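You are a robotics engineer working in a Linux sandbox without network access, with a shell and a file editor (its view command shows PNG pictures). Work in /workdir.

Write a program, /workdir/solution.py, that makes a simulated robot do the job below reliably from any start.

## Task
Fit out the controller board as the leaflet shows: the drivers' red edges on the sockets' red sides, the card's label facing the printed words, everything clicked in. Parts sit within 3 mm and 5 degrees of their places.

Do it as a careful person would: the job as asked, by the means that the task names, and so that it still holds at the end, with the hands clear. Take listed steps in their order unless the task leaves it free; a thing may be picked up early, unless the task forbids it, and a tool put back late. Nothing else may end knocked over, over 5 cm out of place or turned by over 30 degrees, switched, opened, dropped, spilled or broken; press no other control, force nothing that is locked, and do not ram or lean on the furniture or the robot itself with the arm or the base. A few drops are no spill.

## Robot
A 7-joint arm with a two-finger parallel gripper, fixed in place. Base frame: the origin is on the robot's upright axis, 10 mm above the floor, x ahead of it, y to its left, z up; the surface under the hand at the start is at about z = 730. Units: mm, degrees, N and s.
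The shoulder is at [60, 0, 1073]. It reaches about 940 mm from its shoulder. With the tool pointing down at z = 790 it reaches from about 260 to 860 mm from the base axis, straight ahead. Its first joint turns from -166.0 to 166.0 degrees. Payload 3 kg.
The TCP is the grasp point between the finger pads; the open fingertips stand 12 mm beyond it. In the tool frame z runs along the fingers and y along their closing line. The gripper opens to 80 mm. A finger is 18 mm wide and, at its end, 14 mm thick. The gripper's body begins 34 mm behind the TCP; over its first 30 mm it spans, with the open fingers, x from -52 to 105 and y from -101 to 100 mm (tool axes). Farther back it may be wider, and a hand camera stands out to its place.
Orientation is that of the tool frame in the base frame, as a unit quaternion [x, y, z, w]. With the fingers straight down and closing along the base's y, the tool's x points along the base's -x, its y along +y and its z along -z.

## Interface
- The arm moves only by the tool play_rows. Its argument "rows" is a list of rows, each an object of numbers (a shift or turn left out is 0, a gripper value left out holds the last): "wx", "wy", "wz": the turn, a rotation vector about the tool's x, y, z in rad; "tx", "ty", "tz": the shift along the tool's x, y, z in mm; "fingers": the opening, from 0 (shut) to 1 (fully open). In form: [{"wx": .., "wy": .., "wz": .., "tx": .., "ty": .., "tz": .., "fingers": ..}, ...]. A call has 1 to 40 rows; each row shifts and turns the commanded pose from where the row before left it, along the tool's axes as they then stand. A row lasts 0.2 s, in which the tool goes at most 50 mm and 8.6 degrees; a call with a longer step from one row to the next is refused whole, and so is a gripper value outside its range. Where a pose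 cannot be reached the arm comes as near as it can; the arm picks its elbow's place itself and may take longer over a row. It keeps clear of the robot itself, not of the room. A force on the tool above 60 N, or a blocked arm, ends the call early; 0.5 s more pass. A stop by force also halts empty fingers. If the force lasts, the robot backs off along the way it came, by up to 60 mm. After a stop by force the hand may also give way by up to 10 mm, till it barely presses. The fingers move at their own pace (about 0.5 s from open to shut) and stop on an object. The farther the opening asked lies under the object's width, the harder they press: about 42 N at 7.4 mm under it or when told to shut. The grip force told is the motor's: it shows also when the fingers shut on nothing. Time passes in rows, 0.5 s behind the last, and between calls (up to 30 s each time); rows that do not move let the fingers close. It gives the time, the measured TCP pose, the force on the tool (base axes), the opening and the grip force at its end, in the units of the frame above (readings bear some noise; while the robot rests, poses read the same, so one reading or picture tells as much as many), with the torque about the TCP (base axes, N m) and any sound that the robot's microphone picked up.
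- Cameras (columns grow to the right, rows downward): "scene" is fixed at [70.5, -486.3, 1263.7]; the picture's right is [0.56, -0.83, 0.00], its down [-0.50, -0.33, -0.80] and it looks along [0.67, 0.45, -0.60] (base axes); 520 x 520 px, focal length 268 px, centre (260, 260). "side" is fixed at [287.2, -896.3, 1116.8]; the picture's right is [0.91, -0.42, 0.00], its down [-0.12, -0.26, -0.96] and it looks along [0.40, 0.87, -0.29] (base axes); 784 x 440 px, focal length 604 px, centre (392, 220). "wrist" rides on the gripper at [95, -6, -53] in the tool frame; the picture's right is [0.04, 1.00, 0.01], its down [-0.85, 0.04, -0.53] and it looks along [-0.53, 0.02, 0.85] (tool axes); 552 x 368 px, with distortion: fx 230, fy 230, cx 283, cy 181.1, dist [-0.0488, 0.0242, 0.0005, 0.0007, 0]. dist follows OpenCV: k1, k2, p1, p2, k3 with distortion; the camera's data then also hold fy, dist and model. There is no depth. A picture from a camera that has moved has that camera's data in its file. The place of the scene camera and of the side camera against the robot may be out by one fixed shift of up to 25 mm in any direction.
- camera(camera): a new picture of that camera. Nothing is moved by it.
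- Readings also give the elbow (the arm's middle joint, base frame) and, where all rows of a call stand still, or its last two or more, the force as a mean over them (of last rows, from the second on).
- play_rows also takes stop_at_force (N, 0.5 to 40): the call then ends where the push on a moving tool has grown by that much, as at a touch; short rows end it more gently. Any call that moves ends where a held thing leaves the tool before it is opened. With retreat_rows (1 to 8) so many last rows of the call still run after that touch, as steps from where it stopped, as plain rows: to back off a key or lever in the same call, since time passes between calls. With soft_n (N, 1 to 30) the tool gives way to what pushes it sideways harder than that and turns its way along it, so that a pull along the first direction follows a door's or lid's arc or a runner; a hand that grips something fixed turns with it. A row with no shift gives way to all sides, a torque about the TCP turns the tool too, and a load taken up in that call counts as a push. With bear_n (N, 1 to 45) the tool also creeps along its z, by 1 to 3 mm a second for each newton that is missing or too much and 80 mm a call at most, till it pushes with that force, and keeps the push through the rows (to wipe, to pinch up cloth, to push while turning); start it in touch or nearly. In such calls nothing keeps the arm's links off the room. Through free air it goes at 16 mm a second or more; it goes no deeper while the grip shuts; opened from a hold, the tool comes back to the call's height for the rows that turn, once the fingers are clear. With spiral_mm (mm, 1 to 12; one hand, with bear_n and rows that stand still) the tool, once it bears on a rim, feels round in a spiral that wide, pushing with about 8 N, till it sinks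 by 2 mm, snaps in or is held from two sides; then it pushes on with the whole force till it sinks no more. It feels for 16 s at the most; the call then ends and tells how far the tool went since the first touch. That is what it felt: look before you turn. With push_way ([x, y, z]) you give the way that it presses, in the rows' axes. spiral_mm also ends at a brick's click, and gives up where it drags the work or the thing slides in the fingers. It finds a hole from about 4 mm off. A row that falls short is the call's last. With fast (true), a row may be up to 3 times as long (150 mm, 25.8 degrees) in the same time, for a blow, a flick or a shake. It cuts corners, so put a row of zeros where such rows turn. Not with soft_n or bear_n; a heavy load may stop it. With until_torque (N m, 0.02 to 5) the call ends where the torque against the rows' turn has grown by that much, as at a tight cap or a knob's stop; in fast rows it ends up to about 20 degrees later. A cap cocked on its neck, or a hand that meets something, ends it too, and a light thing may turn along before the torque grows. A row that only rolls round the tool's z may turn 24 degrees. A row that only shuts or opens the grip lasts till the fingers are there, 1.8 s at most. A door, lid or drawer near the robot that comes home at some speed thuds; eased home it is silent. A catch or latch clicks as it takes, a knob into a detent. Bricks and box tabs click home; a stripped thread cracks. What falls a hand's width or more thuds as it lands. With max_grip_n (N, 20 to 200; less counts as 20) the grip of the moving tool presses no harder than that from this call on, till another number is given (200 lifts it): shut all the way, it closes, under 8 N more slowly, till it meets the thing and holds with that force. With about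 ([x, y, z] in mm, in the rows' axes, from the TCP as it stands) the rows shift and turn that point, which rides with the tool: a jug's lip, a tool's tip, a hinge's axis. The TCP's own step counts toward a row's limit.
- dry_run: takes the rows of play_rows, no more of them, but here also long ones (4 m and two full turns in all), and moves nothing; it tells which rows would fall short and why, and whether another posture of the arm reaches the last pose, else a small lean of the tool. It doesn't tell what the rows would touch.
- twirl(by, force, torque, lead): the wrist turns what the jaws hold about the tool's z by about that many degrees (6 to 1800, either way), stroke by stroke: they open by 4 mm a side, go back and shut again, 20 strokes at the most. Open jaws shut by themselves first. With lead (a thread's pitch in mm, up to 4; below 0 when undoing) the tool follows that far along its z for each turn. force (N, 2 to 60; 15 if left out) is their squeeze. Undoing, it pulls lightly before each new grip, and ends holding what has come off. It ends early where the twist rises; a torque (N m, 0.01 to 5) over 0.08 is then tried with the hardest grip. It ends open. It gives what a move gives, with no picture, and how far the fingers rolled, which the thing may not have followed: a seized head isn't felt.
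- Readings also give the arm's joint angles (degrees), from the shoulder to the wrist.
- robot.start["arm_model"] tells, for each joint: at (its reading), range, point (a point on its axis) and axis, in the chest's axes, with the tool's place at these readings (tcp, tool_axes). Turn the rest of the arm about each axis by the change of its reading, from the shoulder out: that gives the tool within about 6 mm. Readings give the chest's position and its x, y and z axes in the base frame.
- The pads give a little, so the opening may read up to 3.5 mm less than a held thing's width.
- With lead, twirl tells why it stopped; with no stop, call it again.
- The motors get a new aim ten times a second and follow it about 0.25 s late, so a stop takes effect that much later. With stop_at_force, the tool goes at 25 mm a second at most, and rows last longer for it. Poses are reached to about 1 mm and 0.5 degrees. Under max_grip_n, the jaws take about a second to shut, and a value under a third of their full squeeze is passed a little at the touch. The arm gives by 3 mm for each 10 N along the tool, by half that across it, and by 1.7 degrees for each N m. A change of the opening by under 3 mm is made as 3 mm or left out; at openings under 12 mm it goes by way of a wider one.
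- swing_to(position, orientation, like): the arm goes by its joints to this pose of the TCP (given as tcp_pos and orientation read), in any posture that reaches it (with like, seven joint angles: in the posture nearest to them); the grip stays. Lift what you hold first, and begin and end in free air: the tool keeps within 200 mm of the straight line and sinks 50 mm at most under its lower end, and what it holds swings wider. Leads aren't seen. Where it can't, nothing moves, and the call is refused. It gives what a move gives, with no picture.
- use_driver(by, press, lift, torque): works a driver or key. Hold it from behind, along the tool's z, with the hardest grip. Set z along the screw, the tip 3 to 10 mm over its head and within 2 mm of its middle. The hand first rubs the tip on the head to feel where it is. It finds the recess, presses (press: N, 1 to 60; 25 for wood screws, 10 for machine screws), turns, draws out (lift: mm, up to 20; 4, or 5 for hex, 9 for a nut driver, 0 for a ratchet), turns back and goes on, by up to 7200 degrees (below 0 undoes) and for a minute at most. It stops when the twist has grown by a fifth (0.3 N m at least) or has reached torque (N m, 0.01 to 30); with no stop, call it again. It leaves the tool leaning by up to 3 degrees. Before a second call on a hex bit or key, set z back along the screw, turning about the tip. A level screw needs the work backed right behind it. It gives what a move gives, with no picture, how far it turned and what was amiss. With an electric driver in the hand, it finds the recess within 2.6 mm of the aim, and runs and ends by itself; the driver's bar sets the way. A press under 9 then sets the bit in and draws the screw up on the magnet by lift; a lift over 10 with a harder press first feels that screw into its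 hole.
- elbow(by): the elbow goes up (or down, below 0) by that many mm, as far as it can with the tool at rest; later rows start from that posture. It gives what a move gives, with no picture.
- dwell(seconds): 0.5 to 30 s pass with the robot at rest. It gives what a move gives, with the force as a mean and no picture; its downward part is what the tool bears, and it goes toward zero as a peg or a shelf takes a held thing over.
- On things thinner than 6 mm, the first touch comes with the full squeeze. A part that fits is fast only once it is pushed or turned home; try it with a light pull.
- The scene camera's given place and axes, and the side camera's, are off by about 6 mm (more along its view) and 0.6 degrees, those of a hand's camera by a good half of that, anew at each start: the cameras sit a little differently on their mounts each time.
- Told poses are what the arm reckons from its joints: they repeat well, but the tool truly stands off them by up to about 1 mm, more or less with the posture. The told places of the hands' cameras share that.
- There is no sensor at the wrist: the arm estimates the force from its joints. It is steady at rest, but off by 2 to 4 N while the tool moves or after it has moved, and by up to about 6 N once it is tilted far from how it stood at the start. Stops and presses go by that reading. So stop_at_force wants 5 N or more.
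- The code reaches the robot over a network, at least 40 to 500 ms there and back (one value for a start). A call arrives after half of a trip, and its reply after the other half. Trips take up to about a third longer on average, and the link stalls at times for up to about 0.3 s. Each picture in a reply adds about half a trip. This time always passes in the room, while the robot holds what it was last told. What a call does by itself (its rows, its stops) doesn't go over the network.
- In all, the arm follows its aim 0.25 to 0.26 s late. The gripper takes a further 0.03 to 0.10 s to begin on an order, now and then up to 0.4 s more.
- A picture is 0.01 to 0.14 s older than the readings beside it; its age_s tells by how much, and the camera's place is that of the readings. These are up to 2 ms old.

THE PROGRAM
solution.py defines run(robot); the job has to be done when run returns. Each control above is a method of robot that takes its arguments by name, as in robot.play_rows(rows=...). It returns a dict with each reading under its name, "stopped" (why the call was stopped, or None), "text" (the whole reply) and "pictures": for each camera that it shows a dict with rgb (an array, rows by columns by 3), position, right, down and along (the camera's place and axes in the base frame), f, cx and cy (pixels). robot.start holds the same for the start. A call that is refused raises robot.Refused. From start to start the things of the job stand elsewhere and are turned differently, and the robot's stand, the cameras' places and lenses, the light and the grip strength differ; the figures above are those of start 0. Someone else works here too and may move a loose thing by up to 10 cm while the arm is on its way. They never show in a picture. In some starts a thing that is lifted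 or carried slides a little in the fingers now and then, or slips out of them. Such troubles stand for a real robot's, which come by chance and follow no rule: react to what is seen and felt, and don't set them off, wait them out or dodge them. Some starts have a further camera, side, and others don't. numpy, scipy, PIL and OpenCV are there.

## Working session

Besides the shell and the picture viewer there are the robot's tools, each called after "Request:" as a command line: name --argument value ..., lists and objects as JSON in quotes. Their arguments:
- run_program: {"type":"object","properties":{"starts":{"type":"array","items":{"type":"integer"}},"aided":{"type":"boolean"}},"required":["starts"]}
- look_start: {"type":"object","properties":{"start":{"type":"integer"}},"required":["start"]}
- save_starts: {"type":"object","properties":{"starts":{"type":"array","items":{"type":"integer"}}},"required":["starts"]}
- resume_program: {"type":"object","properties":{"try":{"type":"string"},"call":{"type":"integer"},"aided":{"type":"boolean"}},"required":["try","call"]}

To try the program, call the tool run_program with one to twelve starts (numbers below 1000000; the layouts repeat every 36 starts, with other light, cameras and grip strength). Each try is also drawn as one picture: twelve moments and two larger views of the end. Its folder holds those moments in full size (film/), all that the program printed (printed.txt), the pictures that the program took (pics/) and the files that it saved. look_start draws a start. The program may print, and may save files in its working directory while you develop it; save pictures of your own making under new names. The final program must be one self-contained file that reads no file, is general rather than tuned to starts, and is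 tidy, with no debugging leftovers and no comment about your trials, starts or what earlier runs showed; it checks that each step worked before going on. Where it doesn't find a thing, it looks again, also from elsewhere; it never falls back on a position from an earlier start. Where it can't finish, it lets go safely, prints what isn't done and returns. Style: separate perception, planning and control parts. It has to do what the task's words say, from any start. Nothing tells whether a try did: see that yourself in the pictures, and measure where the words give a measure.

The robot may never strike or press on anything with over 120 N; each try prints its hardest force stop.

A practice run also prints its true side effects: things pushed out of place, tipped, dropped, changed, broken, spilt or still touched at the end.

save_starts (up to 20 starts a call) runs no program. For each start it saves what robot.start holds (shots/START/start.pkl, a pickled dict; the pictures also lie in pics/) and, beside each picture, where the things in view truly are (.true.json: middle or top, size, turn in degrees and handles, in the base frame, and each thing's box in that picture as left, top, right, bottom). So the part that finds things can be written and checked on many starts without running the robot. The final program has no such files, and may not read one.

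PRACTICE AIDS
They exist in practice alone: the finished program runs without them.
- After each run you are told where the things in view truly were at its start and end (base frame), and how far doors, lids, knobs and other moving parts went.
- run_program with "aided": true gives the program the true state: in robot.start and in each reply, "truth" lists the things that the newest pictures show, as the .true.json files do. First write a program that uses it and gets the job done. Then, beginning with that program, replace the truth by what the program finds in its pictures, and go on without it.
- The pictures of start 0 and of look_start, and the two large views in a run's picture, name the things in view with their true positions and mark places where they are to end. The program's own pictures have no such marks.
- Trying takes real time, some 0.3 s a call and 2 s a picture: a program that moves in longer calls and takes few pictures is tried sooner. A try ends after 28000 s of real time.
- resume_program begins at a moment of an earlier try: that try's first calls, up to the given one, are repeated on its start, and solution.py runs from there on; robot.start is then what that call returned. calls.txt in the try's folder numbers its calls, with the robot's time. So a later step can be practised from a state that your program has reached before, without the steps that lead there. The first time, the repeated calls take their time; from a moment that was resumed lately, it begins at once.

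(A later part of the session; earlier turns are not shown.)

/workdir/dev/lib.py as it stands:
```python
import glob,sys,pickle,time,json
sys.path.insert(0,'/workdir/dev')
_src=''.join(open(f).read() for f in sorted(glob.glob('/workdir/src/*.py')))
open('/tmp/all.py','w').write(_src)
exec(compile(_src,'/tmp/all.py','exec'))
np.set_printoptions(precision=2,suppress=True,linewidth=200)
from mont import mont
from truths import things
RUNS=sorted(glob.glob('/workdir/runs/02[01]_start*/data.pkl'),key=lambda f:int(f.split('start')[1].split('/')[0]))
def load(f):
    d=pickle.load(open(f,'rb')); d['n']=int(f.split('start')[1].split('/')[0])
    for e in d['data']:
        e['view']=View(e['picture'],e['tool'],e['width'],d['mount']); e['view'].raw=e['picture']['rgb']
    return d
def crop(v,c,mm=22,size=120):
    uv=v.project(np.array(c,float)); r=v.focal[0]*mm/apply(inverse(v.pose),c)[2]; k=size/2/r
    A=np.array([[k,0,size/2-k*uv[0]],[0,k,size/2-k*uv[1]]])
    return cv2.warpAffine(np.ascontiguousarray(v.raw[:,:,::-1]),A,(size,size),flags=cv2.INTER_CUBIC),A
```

Request:
run_program --starts '[363,400,459,496,534,571,608,646,683,720,757,794]' --aided false

```text
start 363: the program ran to its end; ended at 1880 s after 1294 calls; force stops 0; side effects: none; picture: runs/038_start363/film.png
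truly, at the start (base frame, mm): stepper driver middle [640.0, -26.0, 758.0], turned -62.0 degrees; stepper driver middle [555.0, -125.0, 758.0], turned -40.0 degrees; stepper driver middle [642.0, 49.0, 754.0], turned 86.0 degrees; stepper driver middle [758.0, -35.0, 754.0], turned 27.0 degrees; stepper driver middle [786.0, -72.0, 754.0], turned -105.0 degrees; red fuse middle [554.0, -468.0, 746.0], turned -153.0 degrees; yellow fuse middle [535.0, -183.0, 752.0], turned -107.0 degrees; memory card middle [626.0, -511.0, 767.0], turned 85.0 degrees; two-way terminal plug middle [788.0, -129.0, 749.0], turned 142.0 degrees; four-way terminal plug middle [581.0, -394.0, 758.0], turned -79.0 degrees; fan bracket middle [701.0, -77.0, 768.0], turned 87.0 degrees; yellow towel middle [665.0, 237.0, 768.0], its own corners [[686.0, 340.0, 751.0], [593.0, 251.0, 744.0], [650.0, 114.0, 746.0], [710.0, 289.0, 759.0]], 20% lying open
truly, at the end (base frame, mm): stepper driver middle [652.0, -236.0, 774.0], turned -86.0 degrees; stepper driver middle [650.0, -214.0, 774.0], turned -86.0 degrees; stepper driver middle [657.0, -303.0, 774.0], turned -86.0 degrees; stepper driver middle [653.0, -258.0, 774.0], turned -87.0 degrees; stepper driver middle [655.0, -281.0, 774.0], turned -86.0 degrees; red fuse middle [600.0, -199.0, 772.0], turned 94.0 degrees; yellow fuse middle [602.0, -229.0, 772.0], turned 94.0 degrees; memory card middle [605.0, -262.0, 776.0], turned -85.0 degrees; two-way terminal plug middle [607.0, -292.0, 772.0], turned -86.0 degrees; four-way terminal plug middle [610.0, -323.0, 772.0], turned 94.0 degrees; fan bracket middle [653.0, -258.0, 796.0], turned -85.0 degrees; controller board middle [631.0, -260.0, 774.0], turned -86.0 degrees; controller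 kit board middle [654.0, -259.0, 752.0], turned -86.0 degrees; controller leaflet middle [950.0, -379.0, 876.0], turned -90.0 degrees
driver 1: the part slipped out; trying again.
driver 3: the part slipped out; trying again.
driver 5: the part slipped out; trying again.
the red fuse: the part did not go into its holder; trying again.
the card: the part slipped out; trying again.
All parts are clicked in.

start 400: the program ran to its end; ended at 1727 s after 1118 calls; force stops 1, the hardest at 60 N; side effects: none; picture: runs/038_start400/film.png
truly, at the start (base frame, mm): stepper driver middle [504.0, -102.0, 758.0], turned -46.0 degrees; stepper driver middle [626.0, 57.0, 754.0], turned 133.0 degrees; stepper driver middle [444.0, -178.0, 752.0], turned 122.0 degrees; stepper driver middle [573.0, -144.0, 758.0], turned -70.0 degrees; stepper driver middle [682.0, -279.0, 758.0], turned -123.0 degrees; red fuse middle [480.0, -415.0, 754.0], turned 105.0 degrees; yellow fuse middle [550.0, -466.0, 754.0], turned 79.0 degrees; memory card middle [502.0, -502.0, 767.0], turned 86.0 degrees; two-way terminal plug middle [601.0, -500.0, 758.0], turned 150.0 degrees; four-way terminal plug middle [666.0, -475.0, 758.0], turned 19.0 degrees; fan bracket middle [652.0, -71.0, 768.0], turned -92.0 degrees; yellow towel middle [659.0, 231.0, 768.0], its own corners [[693.0, 330.0, 751.0], [590.0, 253.0, 744.0], [629.0, 111.0, 746.0], [710.0, 277.0, 758.0]], 20% lying open; controller board middle [566.0, -260.0, 774.0], turned -92.0 degrees
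truly, at the end (base frame, mm): stepper driver middle [591.0, -286.0, 774.0], turned -92.0 degrees; stepper driver middle [590.0, -309.0, 774.0], turned -92.0 degrees; stepper driver middle [593.0, -217.0, 774.0], turned -92.0 degrees; stepper driver middle [592.0, -240.0, 774.0], turned -92.0 degrees; stepper driver middle [592.0, -263.0, 774.0], turned -92.0 degrees; red fuse middle [544.0, -197.0, 772.0], turned 88.0 degrees; yellow fuse middle [543.0, -227.0, 772.0], turned 88.0 degrees; memory card middle [542.0, -261.0, 776.0], turned -92.0 degrees; two-way terminal plug middle [541.0, -292.0, 772.0], turned 88.0 degrees; four-way terminal plug middle [540.0, -324.0, 772.0], turned -92.0 degrees; fan bracket middle [592.0, -263.0, 796.0], turned 88.0 degrees; controller board middle [569.0, -262.0, 774.0], turned -92.0 degrees; controller kit board middle [591.0, -262.0, 752.0], turned -92.0 degrees; controller leaflet middle [845.0, -396.0, 875.0], turned -102.0 degrees
driver 5: the part slipped out; trying again.
driver 5: the part slipped out; trying again.
driver 5: the part slipped out; trying again.
the fan: the part slipped out; trying again.
All parts are clicked in.

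start 459: the program ran to its end; ended at 1609 s after 865 calls; force stops 0; side effects: none; picture: runs/038_start459/film.png
truly, at the start (base frame, mm): stepper driver middle [594.0, -34.0, 758.0], turned 176.0 degrees; stepper driver middle [558.0, -42.0, 758.0], turned 56.0 degrees; stepper driver middle [483.0, -162.0, 754.0], turned 179.0 degrees; stepper driver middle [587.0, -121.0, 761.0], turned -94.0 degrees; stepper driver middle [596.0, -186.0, 763.0], turned 88.0 degrees; red fuse middle [669.0, -570.0, 754.0], turned 110.0 degrees; yellow fuse middle [522.0, -551.0, 754.0], turned -81.0 degrees; memory card middle [543.0, -564.0, 767.0], turned 76.0 degrees; two-way terminal plug middle [665.0, -444.0, 758.0], turned 115.0 degrees; four-way terminal plug middle [611.0, -612.0, 758.0], turned -56.0 degrees; fan bracket middle [649.0, -111.0, 768.0], turned 96.0 degrees; yellow towel middle [646.0, 171.0, 768.0], its own corners [[673.0, 272.0, 751.0], [575.0, 188.0, 744.0], [624.0, 49.0, 745.0], [694.0, 220.0, 758.0]], 20% lying open; controller board middle [586.0, -325.0, 774.0], turned -88.0 degrees; controller kit board middle [609.0, -325.0, 752.0], turned -88.0 degrees
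truly, at the end (base frame, mm): stepper driver middle [615.0, -375.0, 775.0], turned -88.0 degrees; stepper driver middle [614.0, -351.0, 775.0], turned -88.0 degrees; stepper driver middle [612.0, -281.0, 775.0], turned -88.0 degrees; stepper driver middle [613.0, -328.0, 775.0], turned -89.0 degrees; stepper driver middle [613.0, -305.0, 775.0], turned -88.0 degrees; red fuse middle [560.0, -264.0, 773.0], turned 92.0 degrees; yellow fuse middle [561.0, -295.0, 773.0], turned 92.0 degrees; memory card middle [563.0, -330.0, 777.0], turned -88.0 degrees; two-way terminal plug middle [564.0, -361.0, 773.0], turned -88.0 degrees; four-way terminal plug middle [565.0, -395.0, 773.0], turned -88.0 degrees; fan bracket middle [613.0, -328.0, 798.0], turned -88.0 degrees; controller board middle [590.0, -329.0, 774.0], turned -88.0 degrees; controller kit board middle [614.0, -328.0, 752.0], turned -88.0 degrees; controller leaflet middle [848.0, -513.0, 875.0], turned -91.0 degrees
driver 1: the part slipped out; trying again.
the yellow fuse: the part slipped out; trying again.
All parts are clicked in.

start 496: the program ran to its end; ended at 1781 s after 1189 calls; force stops 1, the hardest at 60 N; side effects: none; picture: runs/038_start496/film.png
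truly, at the start (base frame, mm): stepper driver middle [390.0, 476.0, 751.0], turned 156.0 degrees; stepper driver middle [437.0, 527.0, 751.0], turned -35.0 degrees; stepper driver middle [374.0, 374.0, 743.0], turned -92.0 degrees; stepper driver middle [595.0, 512.0, 747.0], turned -160.0 degrees; stepper driver middle [564.0, 573.0, 747.0], turned 113.0 degrees; red fuse middle [819.0, 129.0, 747.0], turned -128.0 degrees; yellow fuse middle [788.0, 107.0, 747.0], turned -77.0 degrees; memory card middle [745.0, 76.0, 760.0], turned 133.0 degrees; two-way terminal plug middle [718.0, 299.0, 751.0], turned -17.0 degrees; four-way terminal plug middle [648.0, 167.0, 751.0], turned -102.0 degrees; fan bracket middle [519.0, 503.0, 761.0], turned 111.0 degrees; yellow towel middle [324.0, 713.0, 761.0], its own corners [[278.0, 807.0, 744.0], [260.0, 679.0, 737.0], [388.0, 607.0, 739.0], [328.0, 782.0, 751.0]], 20% lying open
truly, at the end (base frame, mm): stepper driver middle [613.0, 335.0, 767.0], turned -46.0 degrees; stepper driver middle [661.0, 285.0, 767.0], turned -47.0 degrees; stepper driver middle [597.0, 352.0, 767.0], turned -46.0 degrees; stepper driver middle [629.0, 318.0, 767.0], turned -46.0 degrees; stepper driver middle [645.0, 301.0, 767.0], turned -46.0 degrees; red fuse middle [547.0, 331.0, 765.0], turned -46.0 degrees; yellow fuse middle [569.0, 309.0, 766.0], turned -46.0 degrees; memory card middle [592.0, 284.0, 769.0], turned -46.0 degrees; two-way terminal plug middle [614.0, 261.0, 765.0], turned -47.0 degrees; four-way terminal plug middle [636.0, 237.0, 765.0], turned 134.0 degrees; fan bracket middle [629.0, 318.0, 790.0], turned 134.0 degrees; controller board middle [612.0, 302.0, 767.0], turned -46.0 degrees; controller kit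 board middle [628.0, 318.0, 745.0], turned -46.0 degrees; controller leaflet middle [858.0, 485.0, 869.0], turned -52.0 degrees
driver 4: the part slipped out; trying again.
driver 4: the part slipped out; trying again.
driver 4: the fingers met something on the way down; trying again.
driver 4: the fingers met something on the way down; trying again.
driver 4: the fingers met something on the way down; trying again.
driver 4: the fingers met something on the way down; trying again.
driver 4: the fingers met something on the way down; trying again.
driver 4: the fingers met something on the way down; trying again.
driver 4: the fingers met something on the way down; trying again.
driver 4: the fingers met something on the way down; trying again.
driver 4: the fingers met something on the way down; trying again.
driver 4: the fingers met something on the way down; trying again.
driver 4: the fingers met something on the way down; trying again.
driver 4: the fingers met something on the way down; trying again.
the red fuse: the part slipped out; trying again.
the yellow fuse: the part slipped out; trying again.
All parts are clicked in.

start 534: the program ran to its end; ended at 1544 s after 905 calls; force stops 0; side effects: none; picture: runs/038_start534/film.png
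truly, at the start (base frame, mm): stepper driver middle [524.0, 417.0, 753.0], turned -121.0 degrees; stepper driver middle [473.0, 359.0, 756.0], turned -136.0 degrees; stepper driver middle [606.0, 501.0, 749.0], turned 44.0 degrees; stepper driver middle [796.0, 283.0, 753.0], turned -33.0 degrees; stepper driver middle [613.0, 341.0, 753.0], turned -71.0 degrees; red fuse middle [898.0, 113.0, 748.0], turned 132.0 degrees; yellow fuse middle [590.0, 316.0, 748.0], turned -29.0 degrees; memory card middle [805.0, 19.0, 762.0], turned 148.0 degrees; two-way terminal plug middle [782.0, 251.0, 752.0], turned -63.0 degrees; four-way terminal plug middle [873.0, 59.0, 752.0], turned 77.0 degrees; fan bracket middle [607.0, 419.0, 763.0], turned 134.0 degrees; controller board middle [681.0, 224.0, 769.0], turned -46.0 degrees; controller kit board middle [698.0, 240.0, 747.0], turned -46.0 degrees
truly, at the end (base frame, mm): stepper driver middle [715.0, 224.0, 769.0], turned -46.0 degrees; stepper driver middle [684.0, 258.0, 769.0], turned -46.0 degrees; stepper driver middle [731.0, 207.0, 769.0], turned -46.0 degrees; stepper driver middle [700.0, 241.0, 769.0], turned -46.0 degrees; stepper driver middle [668.0, 274.0, 769.0], turned -46.0 degrees; red fuse middle [618.0, 254.0, 767.0], turned 134.0 degrees; yellow fuse middle [639.0, 232.0, 767.0], turned 134.0 degrees; memory card middle [663.0, 206.0, 771.0], turned -46.0 degrees; two-way terminal plug middle [685.0, 184.0, 767.0], turned -47.0 degrees; four-way terminal plug middle [707.0, 160.0, 767.0], turned -47.0 degrees; fan bracket middle [700.0, 241.0, 791.0], turned 134.0 degrees; controller board middle [683.0, 225.0, 769.0], turned -46.0 degrees; controller kit board middle [699.0, 241.0, 747.0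], turned -46.0 degrees; controller leaflet middle [1004.0, 294.0, 870.0], turned -51.0 degrees
All parts are clicked in.

start 571: the program ran to its end; ended at 1726 s after 975 calls; force stops 0; side effects: none; picture: runs/038_start571/film.png
truly, at the start (base frame, mm): stepper driver middle [478.0, 73.0, 754.0], turned -20.0 degrees; stepper driver middle [613.0, 168.0, 749.0], turned -27.0 degrees; stepper driver middle [544.0, 108.0, 754.0], turned -115.0 degrees; stepper driver middle [712.0, 73.0, 749.0], turned -67.0 degrees; stepper driver middle [676.0, -115.0, 754.0], turned 160.0 degrees; red fuse middle [539.0, -336.0, 749.0], turned -26.0 degrees; yellow fuse middle [496.0, -24.0, 749.0], turned 5.0 degrees; memory card middle [569.0, -402.0, 762.0], turned 104.0 degrees; two-way terminal plug middle [691.0, -270.0, 753.0], turned -55.0 degrees; four-way terminal plug middle [543.0, -273.0, 753.0], turned -78.0 degrees; fan bracket middle [627.0, 85.0, 763.0], turned -96.0 degrees; controller board middle [584.0, -134.0, 769.0], turned -83.0 degrees; controller kit board middle [607.0, -131.0, 747.0], turned -83.0 degrees
truly, at the end (base frame, mm): stepper driver middle [605.0, -110.0, 769.0], turned -83.0 degrees; stepper driver middle [613.0, -179.0, 769.0], turned -83.0 degrees; stepper driver middle [608.0, -133.0, 769.0], turned -83.0 degrees; stepper driver middle [611.0, -156.0, 769.0], turned -83.0 degrees; stepper driver middle [602.0, -87.0, 769.0], turned -83.0 degrees; red fuse middle [550.0, -75.0, 768.0], turned -83.0 degrees; yellow fuse middle [554.0, -105.0, 767.0], turned 97.0 degrees; memory card middle [558.0, -139.0, 771.0], turned -83.0 degrees; two-way terminal plug middle [562.0, -170.0, 768.0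], turned 97.0 degrees; four-way terminal plug middle [566.0, -202.0, 767.0], turned -83.0 degrees; fan bracket middle [608.0, -133.0, 792.0], turned -83.0 degrees; controller board middle [585.0, -136.0, 769.0], turned -83.0 degrees; controller kit board middle [608.0, -133.0, 747.0], turned -83.0 degrees; controller leaflet middle [882.0, -200.0, 871.0], turned -81.0 degrees
All parts are clicked in.

start 608: the program ran to its end; ended at 1376 s after 861 calls; force stops 0; side effects: none; picture: runs/038_start608/film.png
truly, at the start (base frame, mm): stepper driver middle [395.0, 558.0, 751.0], turned -117.0 degrees; stepper driver middle [433.0, 329.0, 743.0], turned 179.0 degrees; stepper driver middle [340.0, 588.0, 747.0], turned 148.0 degrees; stepper driver middle [582.0, 544.0, 743.0], turned -58.0 degrees; stepper driver middle [661.0, 386.0, 751.0], turned 175.0 degrees; red fuse middle [604.0, 241.0, 747.0], turned -118.0 degrees; yellow fuse middle [731.0, 185.0, 747.0], turned 71.0 degrees; memory card middle [698.0, 143.0, 760.0], turned 149.0 degrees; two-way terminal plug middle [691.0, 332.0, 751.0], turned 11.0 degrees; four-way terminal plug middle [609.0, 169.0, 742.0], turned 175.0 degrees; fan bracket middle [482.0, 557.0, 761.0], turned -46.0 degrees; controller board middle [555.0, 368.0, 767.0], turned -46.0 degrees; controller kit board middle [571.0, 383.0, 745.0], turned -46.0 degrees
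truly, at the end (base frame, mm): stepper driver middle [589.0, 369.0, 767.0], turned -46.0 degrees; stepper driver middle [543.0, 418.0, 767.0], turned -45.0 degrees; stepper driver middle [605.0, 353.0, 767.0], turned -46.0 degrees; stepper driver middle [574.0, 385.0, 767.0], turned -46.0 degrees; stepper driver middle [558.0, 401.0, 767.0], turned -46.0 degrees; red fuse middle [495.0, 397.0, 765.0], turned 134.0 degrees; yellow fuse middle [515.0, 376.0, 765.0], turned 134.0 degrees; memory card middle [539.0, 351.0, 769.0], turned -46.0 degrees; two-way terminal plug middle [560.0, 330.0, 765.0], turned 134.0 degrees; four-way terminal plug middle [581.0, 307.0, 765.0], turned 133.0 degrees; fan bracket middle [574.0, 385.0, 789.0], turned 134.0 degrees; controller board middle [558.0, 370.0, 767.0], turned -46.0 degrees; controller kit board middle [573.0, 385.0, 745.0], turned -46.0 degrees; controller leaflet middle [827.0, 494.0, 869.0], turned -47.0 degrees
All parts are clicked in.

start 646: the program ran to its end; ended at 1481 s after 954 calls; force stops 0; side effects: none; picture: runs/038_start646/film.png
truly, at the start (base frame, mm): stepper driver middle [610.0, 95.0, 758.0], turned 88.0 degrees; stepper driver middle [478.0, 18.0, 756.0], turned 171.0 degrees; stepper driver middle [593.0, 24.0, 762.0], turned 56.0 degrees; stepper driver middle [701.0, -148.0, 757.0], turned -16.0 degrees; stepper driver middle [705.0, -342.0, 758.0], turned -32.0 degrees; red fuse middle [589.0, -498.0, 757.0], turned -145.0 degrees; yellow fuse middle [477.0, -177.0, 755.0], turned 58.0 degrees; memory card middle [490.0, -471.0, 770.0], turned 73.0 degrees; two-way terminal plug middle [605.0, -99.0, 761.0], turned 119.0 degrees; four-way terminal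 plug middle [641.0, -539.0, 753.0], turned -1.0 degrees; fan bracket middle [662.0, -56.0, 771.0], turned -99.0 degrees; yellow towel middle [666.0, 263.0, 772.0], its own corners [[701.0, 361.0, 755.0], [597.0, 286.0, 748.0], [634.0, 143.0, 750.0], [718.0, 308.0, 762.0]], 20% lying open
truly, at the end (base frame, mm): stepper driver middle [587.0, -274.0, 777.0], turned -93.0 degrees; stepper driver middle [589.0, -229.0, 777.0], turned -93.0 degrees; stepper driver middle [588.0, -251.0, 777.0], turned -93.0 degrees; stepper driver middle [590.0, -207.0, 777.0], turned -93.0 degrees; stepper driver middle [591.0, -185.0, 777.0], turned -93.0 degrees; red fuse middle [544.0, -164.0, 775.0], turned 87.0 degrees; yellow fuse middle [543.0, -194.0, 775.0], turned 87.0 degrees; memory card middle [541.0, -227.0, 779.0], turned -93.0 degrees; two-way terminal plug middle [540.0, -257.0, 775.0], turned -93.0 degrees; four-way terminal plug middle [538.0, -288.0, 775.0], turned -93.0 degrees; fan bracket middle [589.0, -229.0, 799.0], turned -92.0 degrees; controller board middle [567.0, -228.0, 777.0], turned -93.0 degrees; controller kit board middle [589.0, -229.0, 756.0], turned -93.0 degrees; controller leaflet middle [841.0, -302.0, 880.0], turned -91.0 degrees
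All parts are clicked in.

start 683: the program ran to its end; ended at 1362 s after 862 calls; force stops 0; side effects: none; picture: runs/038_start683/film.png
truly, at the start (base frame, mm): stepper driver middle [559.0, -133.0, 758.0], turned -106.0 degrees; stepper driver middle [511.0, -69.0, 758.0], turned -6.0 degrees; stepper driver middle [621.0, -22.0, 758.0], turned -37.0 degrees; stepper driver middle [709.0, -140.0, 754.0], turned -166.0 degrees; stepper driver middle [528.0, -440.0, 758.0], turned -152.0 degrees; red fuse middle [635.0, -514.0, 754.0], turned 92.0 degrees; yellow fuse middle [529.0, -507.0, 754.0], turned 168.0 degrees; memory card middle [496.0, -525.0, 767.0], turned 89.0 degrees; two-way terminal plug middle [709.0, -190.0, 750.0], turned 44.0 degrees; four-way terminal plug middle [586.0, -515.0, 758.0], turned 35.0 degrees; fan bracket middle [650.0, -104.0, 768.0], turned -96.0 degrees; controller board middle [553.0, -280.0, 774.0], turned -96.0 degrees; controller kit board middle [575.0, -282.0, 752.0], turned -96.0 degrees
truly, at the end (base frame, mm): stepper driver middle [580.0, -261.0, 774.0], turned -97.0 degrees; stepper driver middle [578.0, -283.0, 774.0], turned -97.0 degrees; stepper driver middle [573.0, -327.0, 774.0], turned -96.0 degrees; stepper driver middle [576.0, -305.0, 774.0], turned -97.0 degrees; stepper driver middle [583.0, -239.0, 774.0], turned -96.0 degrees; red fuse middle [537.0, -216.0, 772.0], turned 84.0 degrees; yellow fuse middle [534.0, -245.0, 772.0], turned 84.0 degrees; memory card middle [530.0, -278.0, 775.0], turned -96.0 degrees; two-way terminal plug middle [527.0, -308.0, 772.0], turned -96.0 degrees; four-way terminal plug middle [524.0, -339.0, 772.0], turned -96.0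 degrees; fan bracket middle [578.0, -283.0, 795.0], turned 84.0 degrees; controller board middle [556.0, -281.0, 774.0], turned -96.0 degrees; controller kit board middle [577.0, -283.0, 752.0], turned -96.0 degrees; controller leaflet middle [826.0, -400.0, 876.0], turned -100.0 degrees
driver 3: the fingers did not close on the part as planned; trying again.
All parts are clicked in.

start 720: the program ran to its end; ended at 1263 s after 857 calls; force stops 0; side effects: none; picture: runs/038_start720/film.png
truly, at the start (base frame, mm): stepper driver middle [591.0, 70.0, 747.0], turned -66.0 degrees; stepper driver middle [532.0, 22.0, 747.0], turned -44.0 degrees; stepper driver middle [541.0, 166.0, 747.0], turned -162.0 degrees; stepper driver middle [716.0, -66.0, 747.0], turned -6.0 degrees; stepper driver middle [715.0, -123.0, 747.0], turned -1.0 degrees; red fuse middle [697.0, -382.0, 742.0], turned -145.0 degrees; yellow fuse middle [576.0, -366.0, 742.0], turned 138.0 degrees; memory card middle [618.0, -364.0, 755.0], turned -97.0 degrees; two-way terminal plug middle [716.0, -242.0, 746.0], turned 22.0 degrees; four-way terminal plug middle [552.0, -268.0, 746.0], turned -116.0 degrees; fan bracket middle [689.0, 107.0, 753.0], turned 129.0 degrees; controller board middle [620.0, -116.0, 763.0], turned -84.0 degrees; controller kit board middle [644.0, -113.0, 740.0], turned -84.0 degrees
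truly, at the end (base frame, mm): stepper driver middle [648.0, -137.0, 763.0], turned -84.0 degrees; stepper driver middle [643.0, -90.0, 763.0], turned -85.0 degrees; stepper driver middle [650.0, -161.0, 763.0], turned -85.0 degrees; stepper driver middle [645.0, -113.0, 763.0], turned -85.0 degrees; stepper driver middle [641.0, -66.0, 763.0], turned -84.0 degrees; red fuse middle [587.0, -51.0, 761.0], turned 96.0 degrees; yellow fuse middle [590.0, -83.0, 761.0], turned 96.0 degrees; memory card middle [594.0, -118.0, 765.0], turned -85.0 degrees; two-way terminal plug middle [597.0, -150.0, 761.0], turned 96.0 degrees; four-way terminal plug middle [600.0, -184.0, 761.0], turned 95.0 degrees; fan bracket middle [645.0, -113.0, 786.0], turned -84.0 degrees; controller board middle [622.0, -116.0, 763.0], turned -84.0 degrees; controller kit board middle [645.0, -113.0, 740.0], turned -84.0 degrees; controller leaflet middle [936.0, -234.0, 863.0], turned -77.0 degrees
All parts are clicked in.

start 757: the program ran to its end; ended at 1873 s after 1083 calls; force stops 0; side effects: none; picture: runs/038_start757/film.png
truly, at the start (base frame, mm): stepper driver middle [635.0, 44.0, 744.0], turned -98.0 degrees; stepper driver middle [610.0, -60.0, 752.0], turned -18.0 degrees; stepper driver middle [681.0, 33.0, 746.0], turned 93.0 degrees; stepper driver middle [809.0, -154.0, 746.0], turned 22.0 degrees; stepper driver middle [727.0, -399.0, 752.0], turned -43.0 degrees; red fuse middle [644.0, -439.0, 748.0], turned 36.0 degrees; yellow fuse middle [610.0, -495.0, 748.0], turned 171.0 degrees; memory card middle [591.0, -524.0, 761.0], turned 71.0 degrees; two-way terminal plug middle [758.0, -458.0, 752.0], turned -101.0 degrees; four-way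 terminal plug middle [659.0, -524.0, 752.0], turned -30.0 degrees; fan bracket middle [732.0, -67.0, 761.0], turned 58.0 degrees; controller board middle [659.0, -270.0, 768.0], turned -91.0 degrees; controller kit board middle [682.0, -270.0, 746.0], turned -91.0 degrees; yellow towel middle [748.0, 222.0, 762.0], its own corners [[780.0, 322.0, 745.0], [678.0, 244.0, 738.0], [719.0, 102.0, 740.0], [798.0, 269.0, 752.0]], 20% lying open
truly, at the end (base frame, mm): stepper driver middle [685.0, -273.0, 768.0], turned -92.0 degrees; stepper driver middle [686.0, -226.0, 768.0], turned -91.0 degrees; stepper driver middle [684.0, -319.0, 768.0], turned -92.0 degrees; stepper driver middle [685.0, -296.0, 768.0], turned -91.0 degrees; stepper driver middle [686.0, -249.0, 768.0], turned -91.0 degrees; red fuse middle [637.0, -206.0, 766.0], turned 89.0 degrees; yellow fuse middle [636.0, -237.0, 766.0], turned 89.0 degrees; memory card middle [635.0, -271.0, 770.0], turned -91.0 degrees; two-way terminal plug middle [635.0, -302.0, 766.0], turned 89.0 degrees; four-way terminal plug middle [634.0, -335.0, 766.0], turned -91.0 degrees; fan bracket middle [685.0, -273.0, 791.0], turned 89.0 degrees; controller board middle [662.0, -272.0, 768.0], turned -91.0 degrees; controller kit board middle [685.0, -272.0, 746.0], turned -91.0 degrees; controller leaflet middle [917.0, -446.0, 869.0], turned -91.0 degrees
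driver 3: the part slipped out; trying again.
driver 5: the part slipped out; trying again.
the two-way plug: the part slipped out; trying again.
the two-way plug: the part slipped out; trying again.
All parts are clicked in.

start 794: the program ran to its end; ended at 1504 s after 843 calls; force stops 0; side effects: none; picture: runs/038_start794/film.png
truly, at the start (base frame, mm): stepper driver middle [364.0, 540.0, 760.0], turned -29.0 degrees; stepper driver middle [339.0, 482.0, 760.0], turned -162.0 degrees; stepper driver middle [389.0, 464.0, 760.0], turned 61.0 degrees; stepper driver middle [556.0, 575.0, 755.0], turned 52.0 degrees; stepper driver middle [606.0, 508.0, 760.0], turned -156.0 degrees; red fuse middle [840.0, 224.0, 747.0], turned -46.0 degrees; yellow fuse middle [776.0, 210.0, 755.0], turned -149.0 degrees; memory card middle [734.0, 200.0, 768.0], turned 157.0 degrees; two-way terminal plug middle [747.0, 351.0, 759.0], turned -128.0 degrees; four-way terminal plug middle [835.0, 289.0, 759.0], turned 144.0 degrees; fan bracket middle [486.0, 558.0, 769.0], turned -40.0 degrees; controller board middle [579.0, 374.0, 775.0], turned -40.0 degrees
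truly, at the end (base frame, mm): stepper driver middle [613.0, 378.0, 776.0], turned -40.0 degrees; stepper driver middle [579.0, 408.0, 776.0], turned -40.0 degrees; stepper driver middle [561.0, 422.0, 776.0], turned -40.0 degrees; stepper driver middle [631.0, 364.0, 776.0], turned -40.0 degrees; stepper driver middle [596.0, 393.0, 776.0], turned -40.0 degrees; red fuse middle [515.0, 397.0, 774.0], turned 140.0 degrees; yellow fuse middle [538.0, 377.0, 774.0], turned 140.0 degrees; memory card middle [564.0, 355.0, 777.0], turned -40.0 degrees; two-way terminal plug middle [587.0, 335.0, 774.0], turned 140.0 degrees; four-way terminal plug middle [612.0, 315.0, 774.0], turned -40.0 degrees; fan bracket middle [596.0, 393.0, 798.0], turned -40.0 degrees; controller board middle [581.0, 375.0, 775.0], turned -40.0 degrees; controller kit board middle [595.0, 393.0, 754.0], turned -40.0 degrees; controller leaflet middle [840.0, 550.0, 877.0], turned -35.0 degrees
All parts are clicked in.
```

```bash
cd /workdir && cat src/*.py | cmp - solution.py && echo same && cmp solution.py dev/final_v1.py.txt && echo same2; wc -l solution.py; ls runs | tail -15; ls runs/038_start496 | head -30; cat dev/ev.py | head -80
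```

```text
same
same2
2272 solution.py
037_start61
037_start62
037_start65
038_start363
038_start400
038_start459
038_start496
038_start534
038_start571
038_start608
038_start646
038_start683
038_start720
038_start757
038_start794
calls.txt
film
film.png
pics
printed.txt
solution.py
from lib import *
class Run:
    def __init__(s,name):
        s.dir=glob.glob(f'/workdir/runs/{name}')[0]; s.d=d=pickle.load(open(s.dir+'/data.pkl','rb')); s.cache={}; s.events=d['events']
    def view(s,i):
        if i not in s.cache:
            e=s.d['views'][i]; p=dict(e['picture']); p['rgb']=cv2.imdecode(p['rgb'],1)
            v=View(p,e['tool'],e['width'],s.d['mount']); v.raw=p['rgb']; v.i=i; v.truth=e['truth']; s.cache[i]=v
            if len(s.cache)>40: s.cache.pop(next(iter(s.cache)))
        return s.cache[i]
    def world(s,k):
        st=s.events[k]['state']; d=s.d
        if not hasattr(s,'w'):
            w=World.__new__(World); w.scale,w.table=d['scale'],d['table']; w.palette=Palette.__new__(Palette); vars(w.palette).update(d['palette'])
            w.kit,w.board=Thing(Shape(draw_kit(),w.scale,2.5)),Thing(Shape(draw_controller(),w.scale,2.0)); w.leaflet=Thing(Shape(draw_leaflet(),1.0,50))
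            w.parts,w.seats=list_kit(w.scale); s.w=w
        w=s.w; w.kit.pose,w.board.pose,w.leaflet.pose=st['kit'],st['board'],st['leaflet']
        w.heaps=Thing(Shape(([(None,b) for b in st['heaps'][0]],[]),1.0),st['heaps'][1]) if st['heaps'] else Thing(None)
        for p,(T,r,se) in zip(w.parts,st['parts']): p.pose,p.resting,p.seated=T,r,se
        for se,i in zip(w.seats,st.get('seats',[None]*11)): se.part=None if i is None else w.parts[i]
        return w
    def ev(s,k):
        e=s.events[k]; w=s.world(k); return e,w,w.parts[e['part']],[s.view(i) for i in e.get('views',[])]
def draw(v,shape,T,mm=22,size=200,col=(0,255,0),c=None,plain=False):
    im,A=crop(v,apply(T,shape.middle) if c is None else c,mm,size)
    if not plain:
        m=EdgeMatch(v,shape,T,1.5)
        for p in v.project(apply(T,m.points))@A[:,:2].T+A[:,2]: cv2.circle(im,tuple(np.int32(p*4)),2,col,-1,cv2.LINE_AA,2)
    return im
def grid(ims,n,f='/tmp/o.png'):
    h,w=ims[0].shape[:2]; ims=list(ims)+[np.zeros_like(ims[0])]*(-len(ims)%n)
    cv2.imwrite(f,np.vstack([np.hstack(ims[i:i+n]) for i in range(0,len(ims),n)]))
def label(im,t): cv2.putText(im,str(t),(2,12),0,0.42,(255,255,255),2); cv2.putText(im,str(t),(2,12),0,0.42,(0,0,0),1); return im
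if __name__=='__main__':
    r=Run(sys.argv[1]); ims=[]; plain='-p' in sys.argv
    for k in [int(a) for a in sys.argv[2:] if a[0]!='-']:
        e,w,part,vs=r.ev(k)
        for v in vs:
            T=v.tool@e['pose'] if e['what']=='hold' else e['pose']
            ims.append(label(draw(v,part.shape,T,max(22,part.shape.radius*1.3),240,plain=plain),f'e{k} v{v.i}'))
    grid(ims,min(len(ims),6 if len(ims)>8 else 4))
def overlay(v,w,things=None,k=1.3):
    im=cv2.resize(np.ascontiguousarray(v.raw[:,:,::-1]),None,fx=k,fy=k,interpolation=cv2.INTER_CUBIC)
    for t in things or (w.kit,w.board):
        m=EdgeMatch(v,t.shape,t.pose,1.5,[(o.pose,o.shape.boxes) for o in (w.kit,w.board) if o is not t])
        for p in (v.project(apply(t.pose,m.points))+.5)*k-.5: cv2.circle(im,tuple(np.int32(p*4)),2,(255,0,255),-1,cv2.LINE_AA,2)
    return label(im,f'v{v.i}')
def tru(v,w,name):
    return [(apply(inverse(w.kit.pose),t['centre']).round(1),round(wrap(t['yaw']-heading(w.kit.pose[:3,0])),1),t.get('size'),t.get('tilt')) for t in v.truth if name in t['name']]
```

```bash
cd /workdir && cat runs/038_start496/printed.txt | head -80
```

```text
driver 4: the part slipped out; trying again.
driver 4: the part slipped out; trying again.
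driver 4: the fingers met something on the way down; trying again.
driver 4: the fingers met something on the way down; trying again.
driver 4: the fingers met something on the way down; trying again.
driver 4: the fingers met something on the way down; trying again.
driver 4: the fingers met something on the way down; trying again.
driver 4: the fingers met something on the way down; trying again.
driver 4: the fingers met something on the way down; trying again.
driver 4: the fingers met something on the way down; trying again.
driver 4: the fingers met something on the way down; trying again.
driver 4: the fingers met something on the way down; trying again.
driver 4: the fingers met something on the way down; trying again.
driver 4: the fingers met something on the way down; trying again.
the red fuse: the part slipped out; trying again.
the yellow fuse: the part slipped out; trying again.
All parts are clicked in.
```

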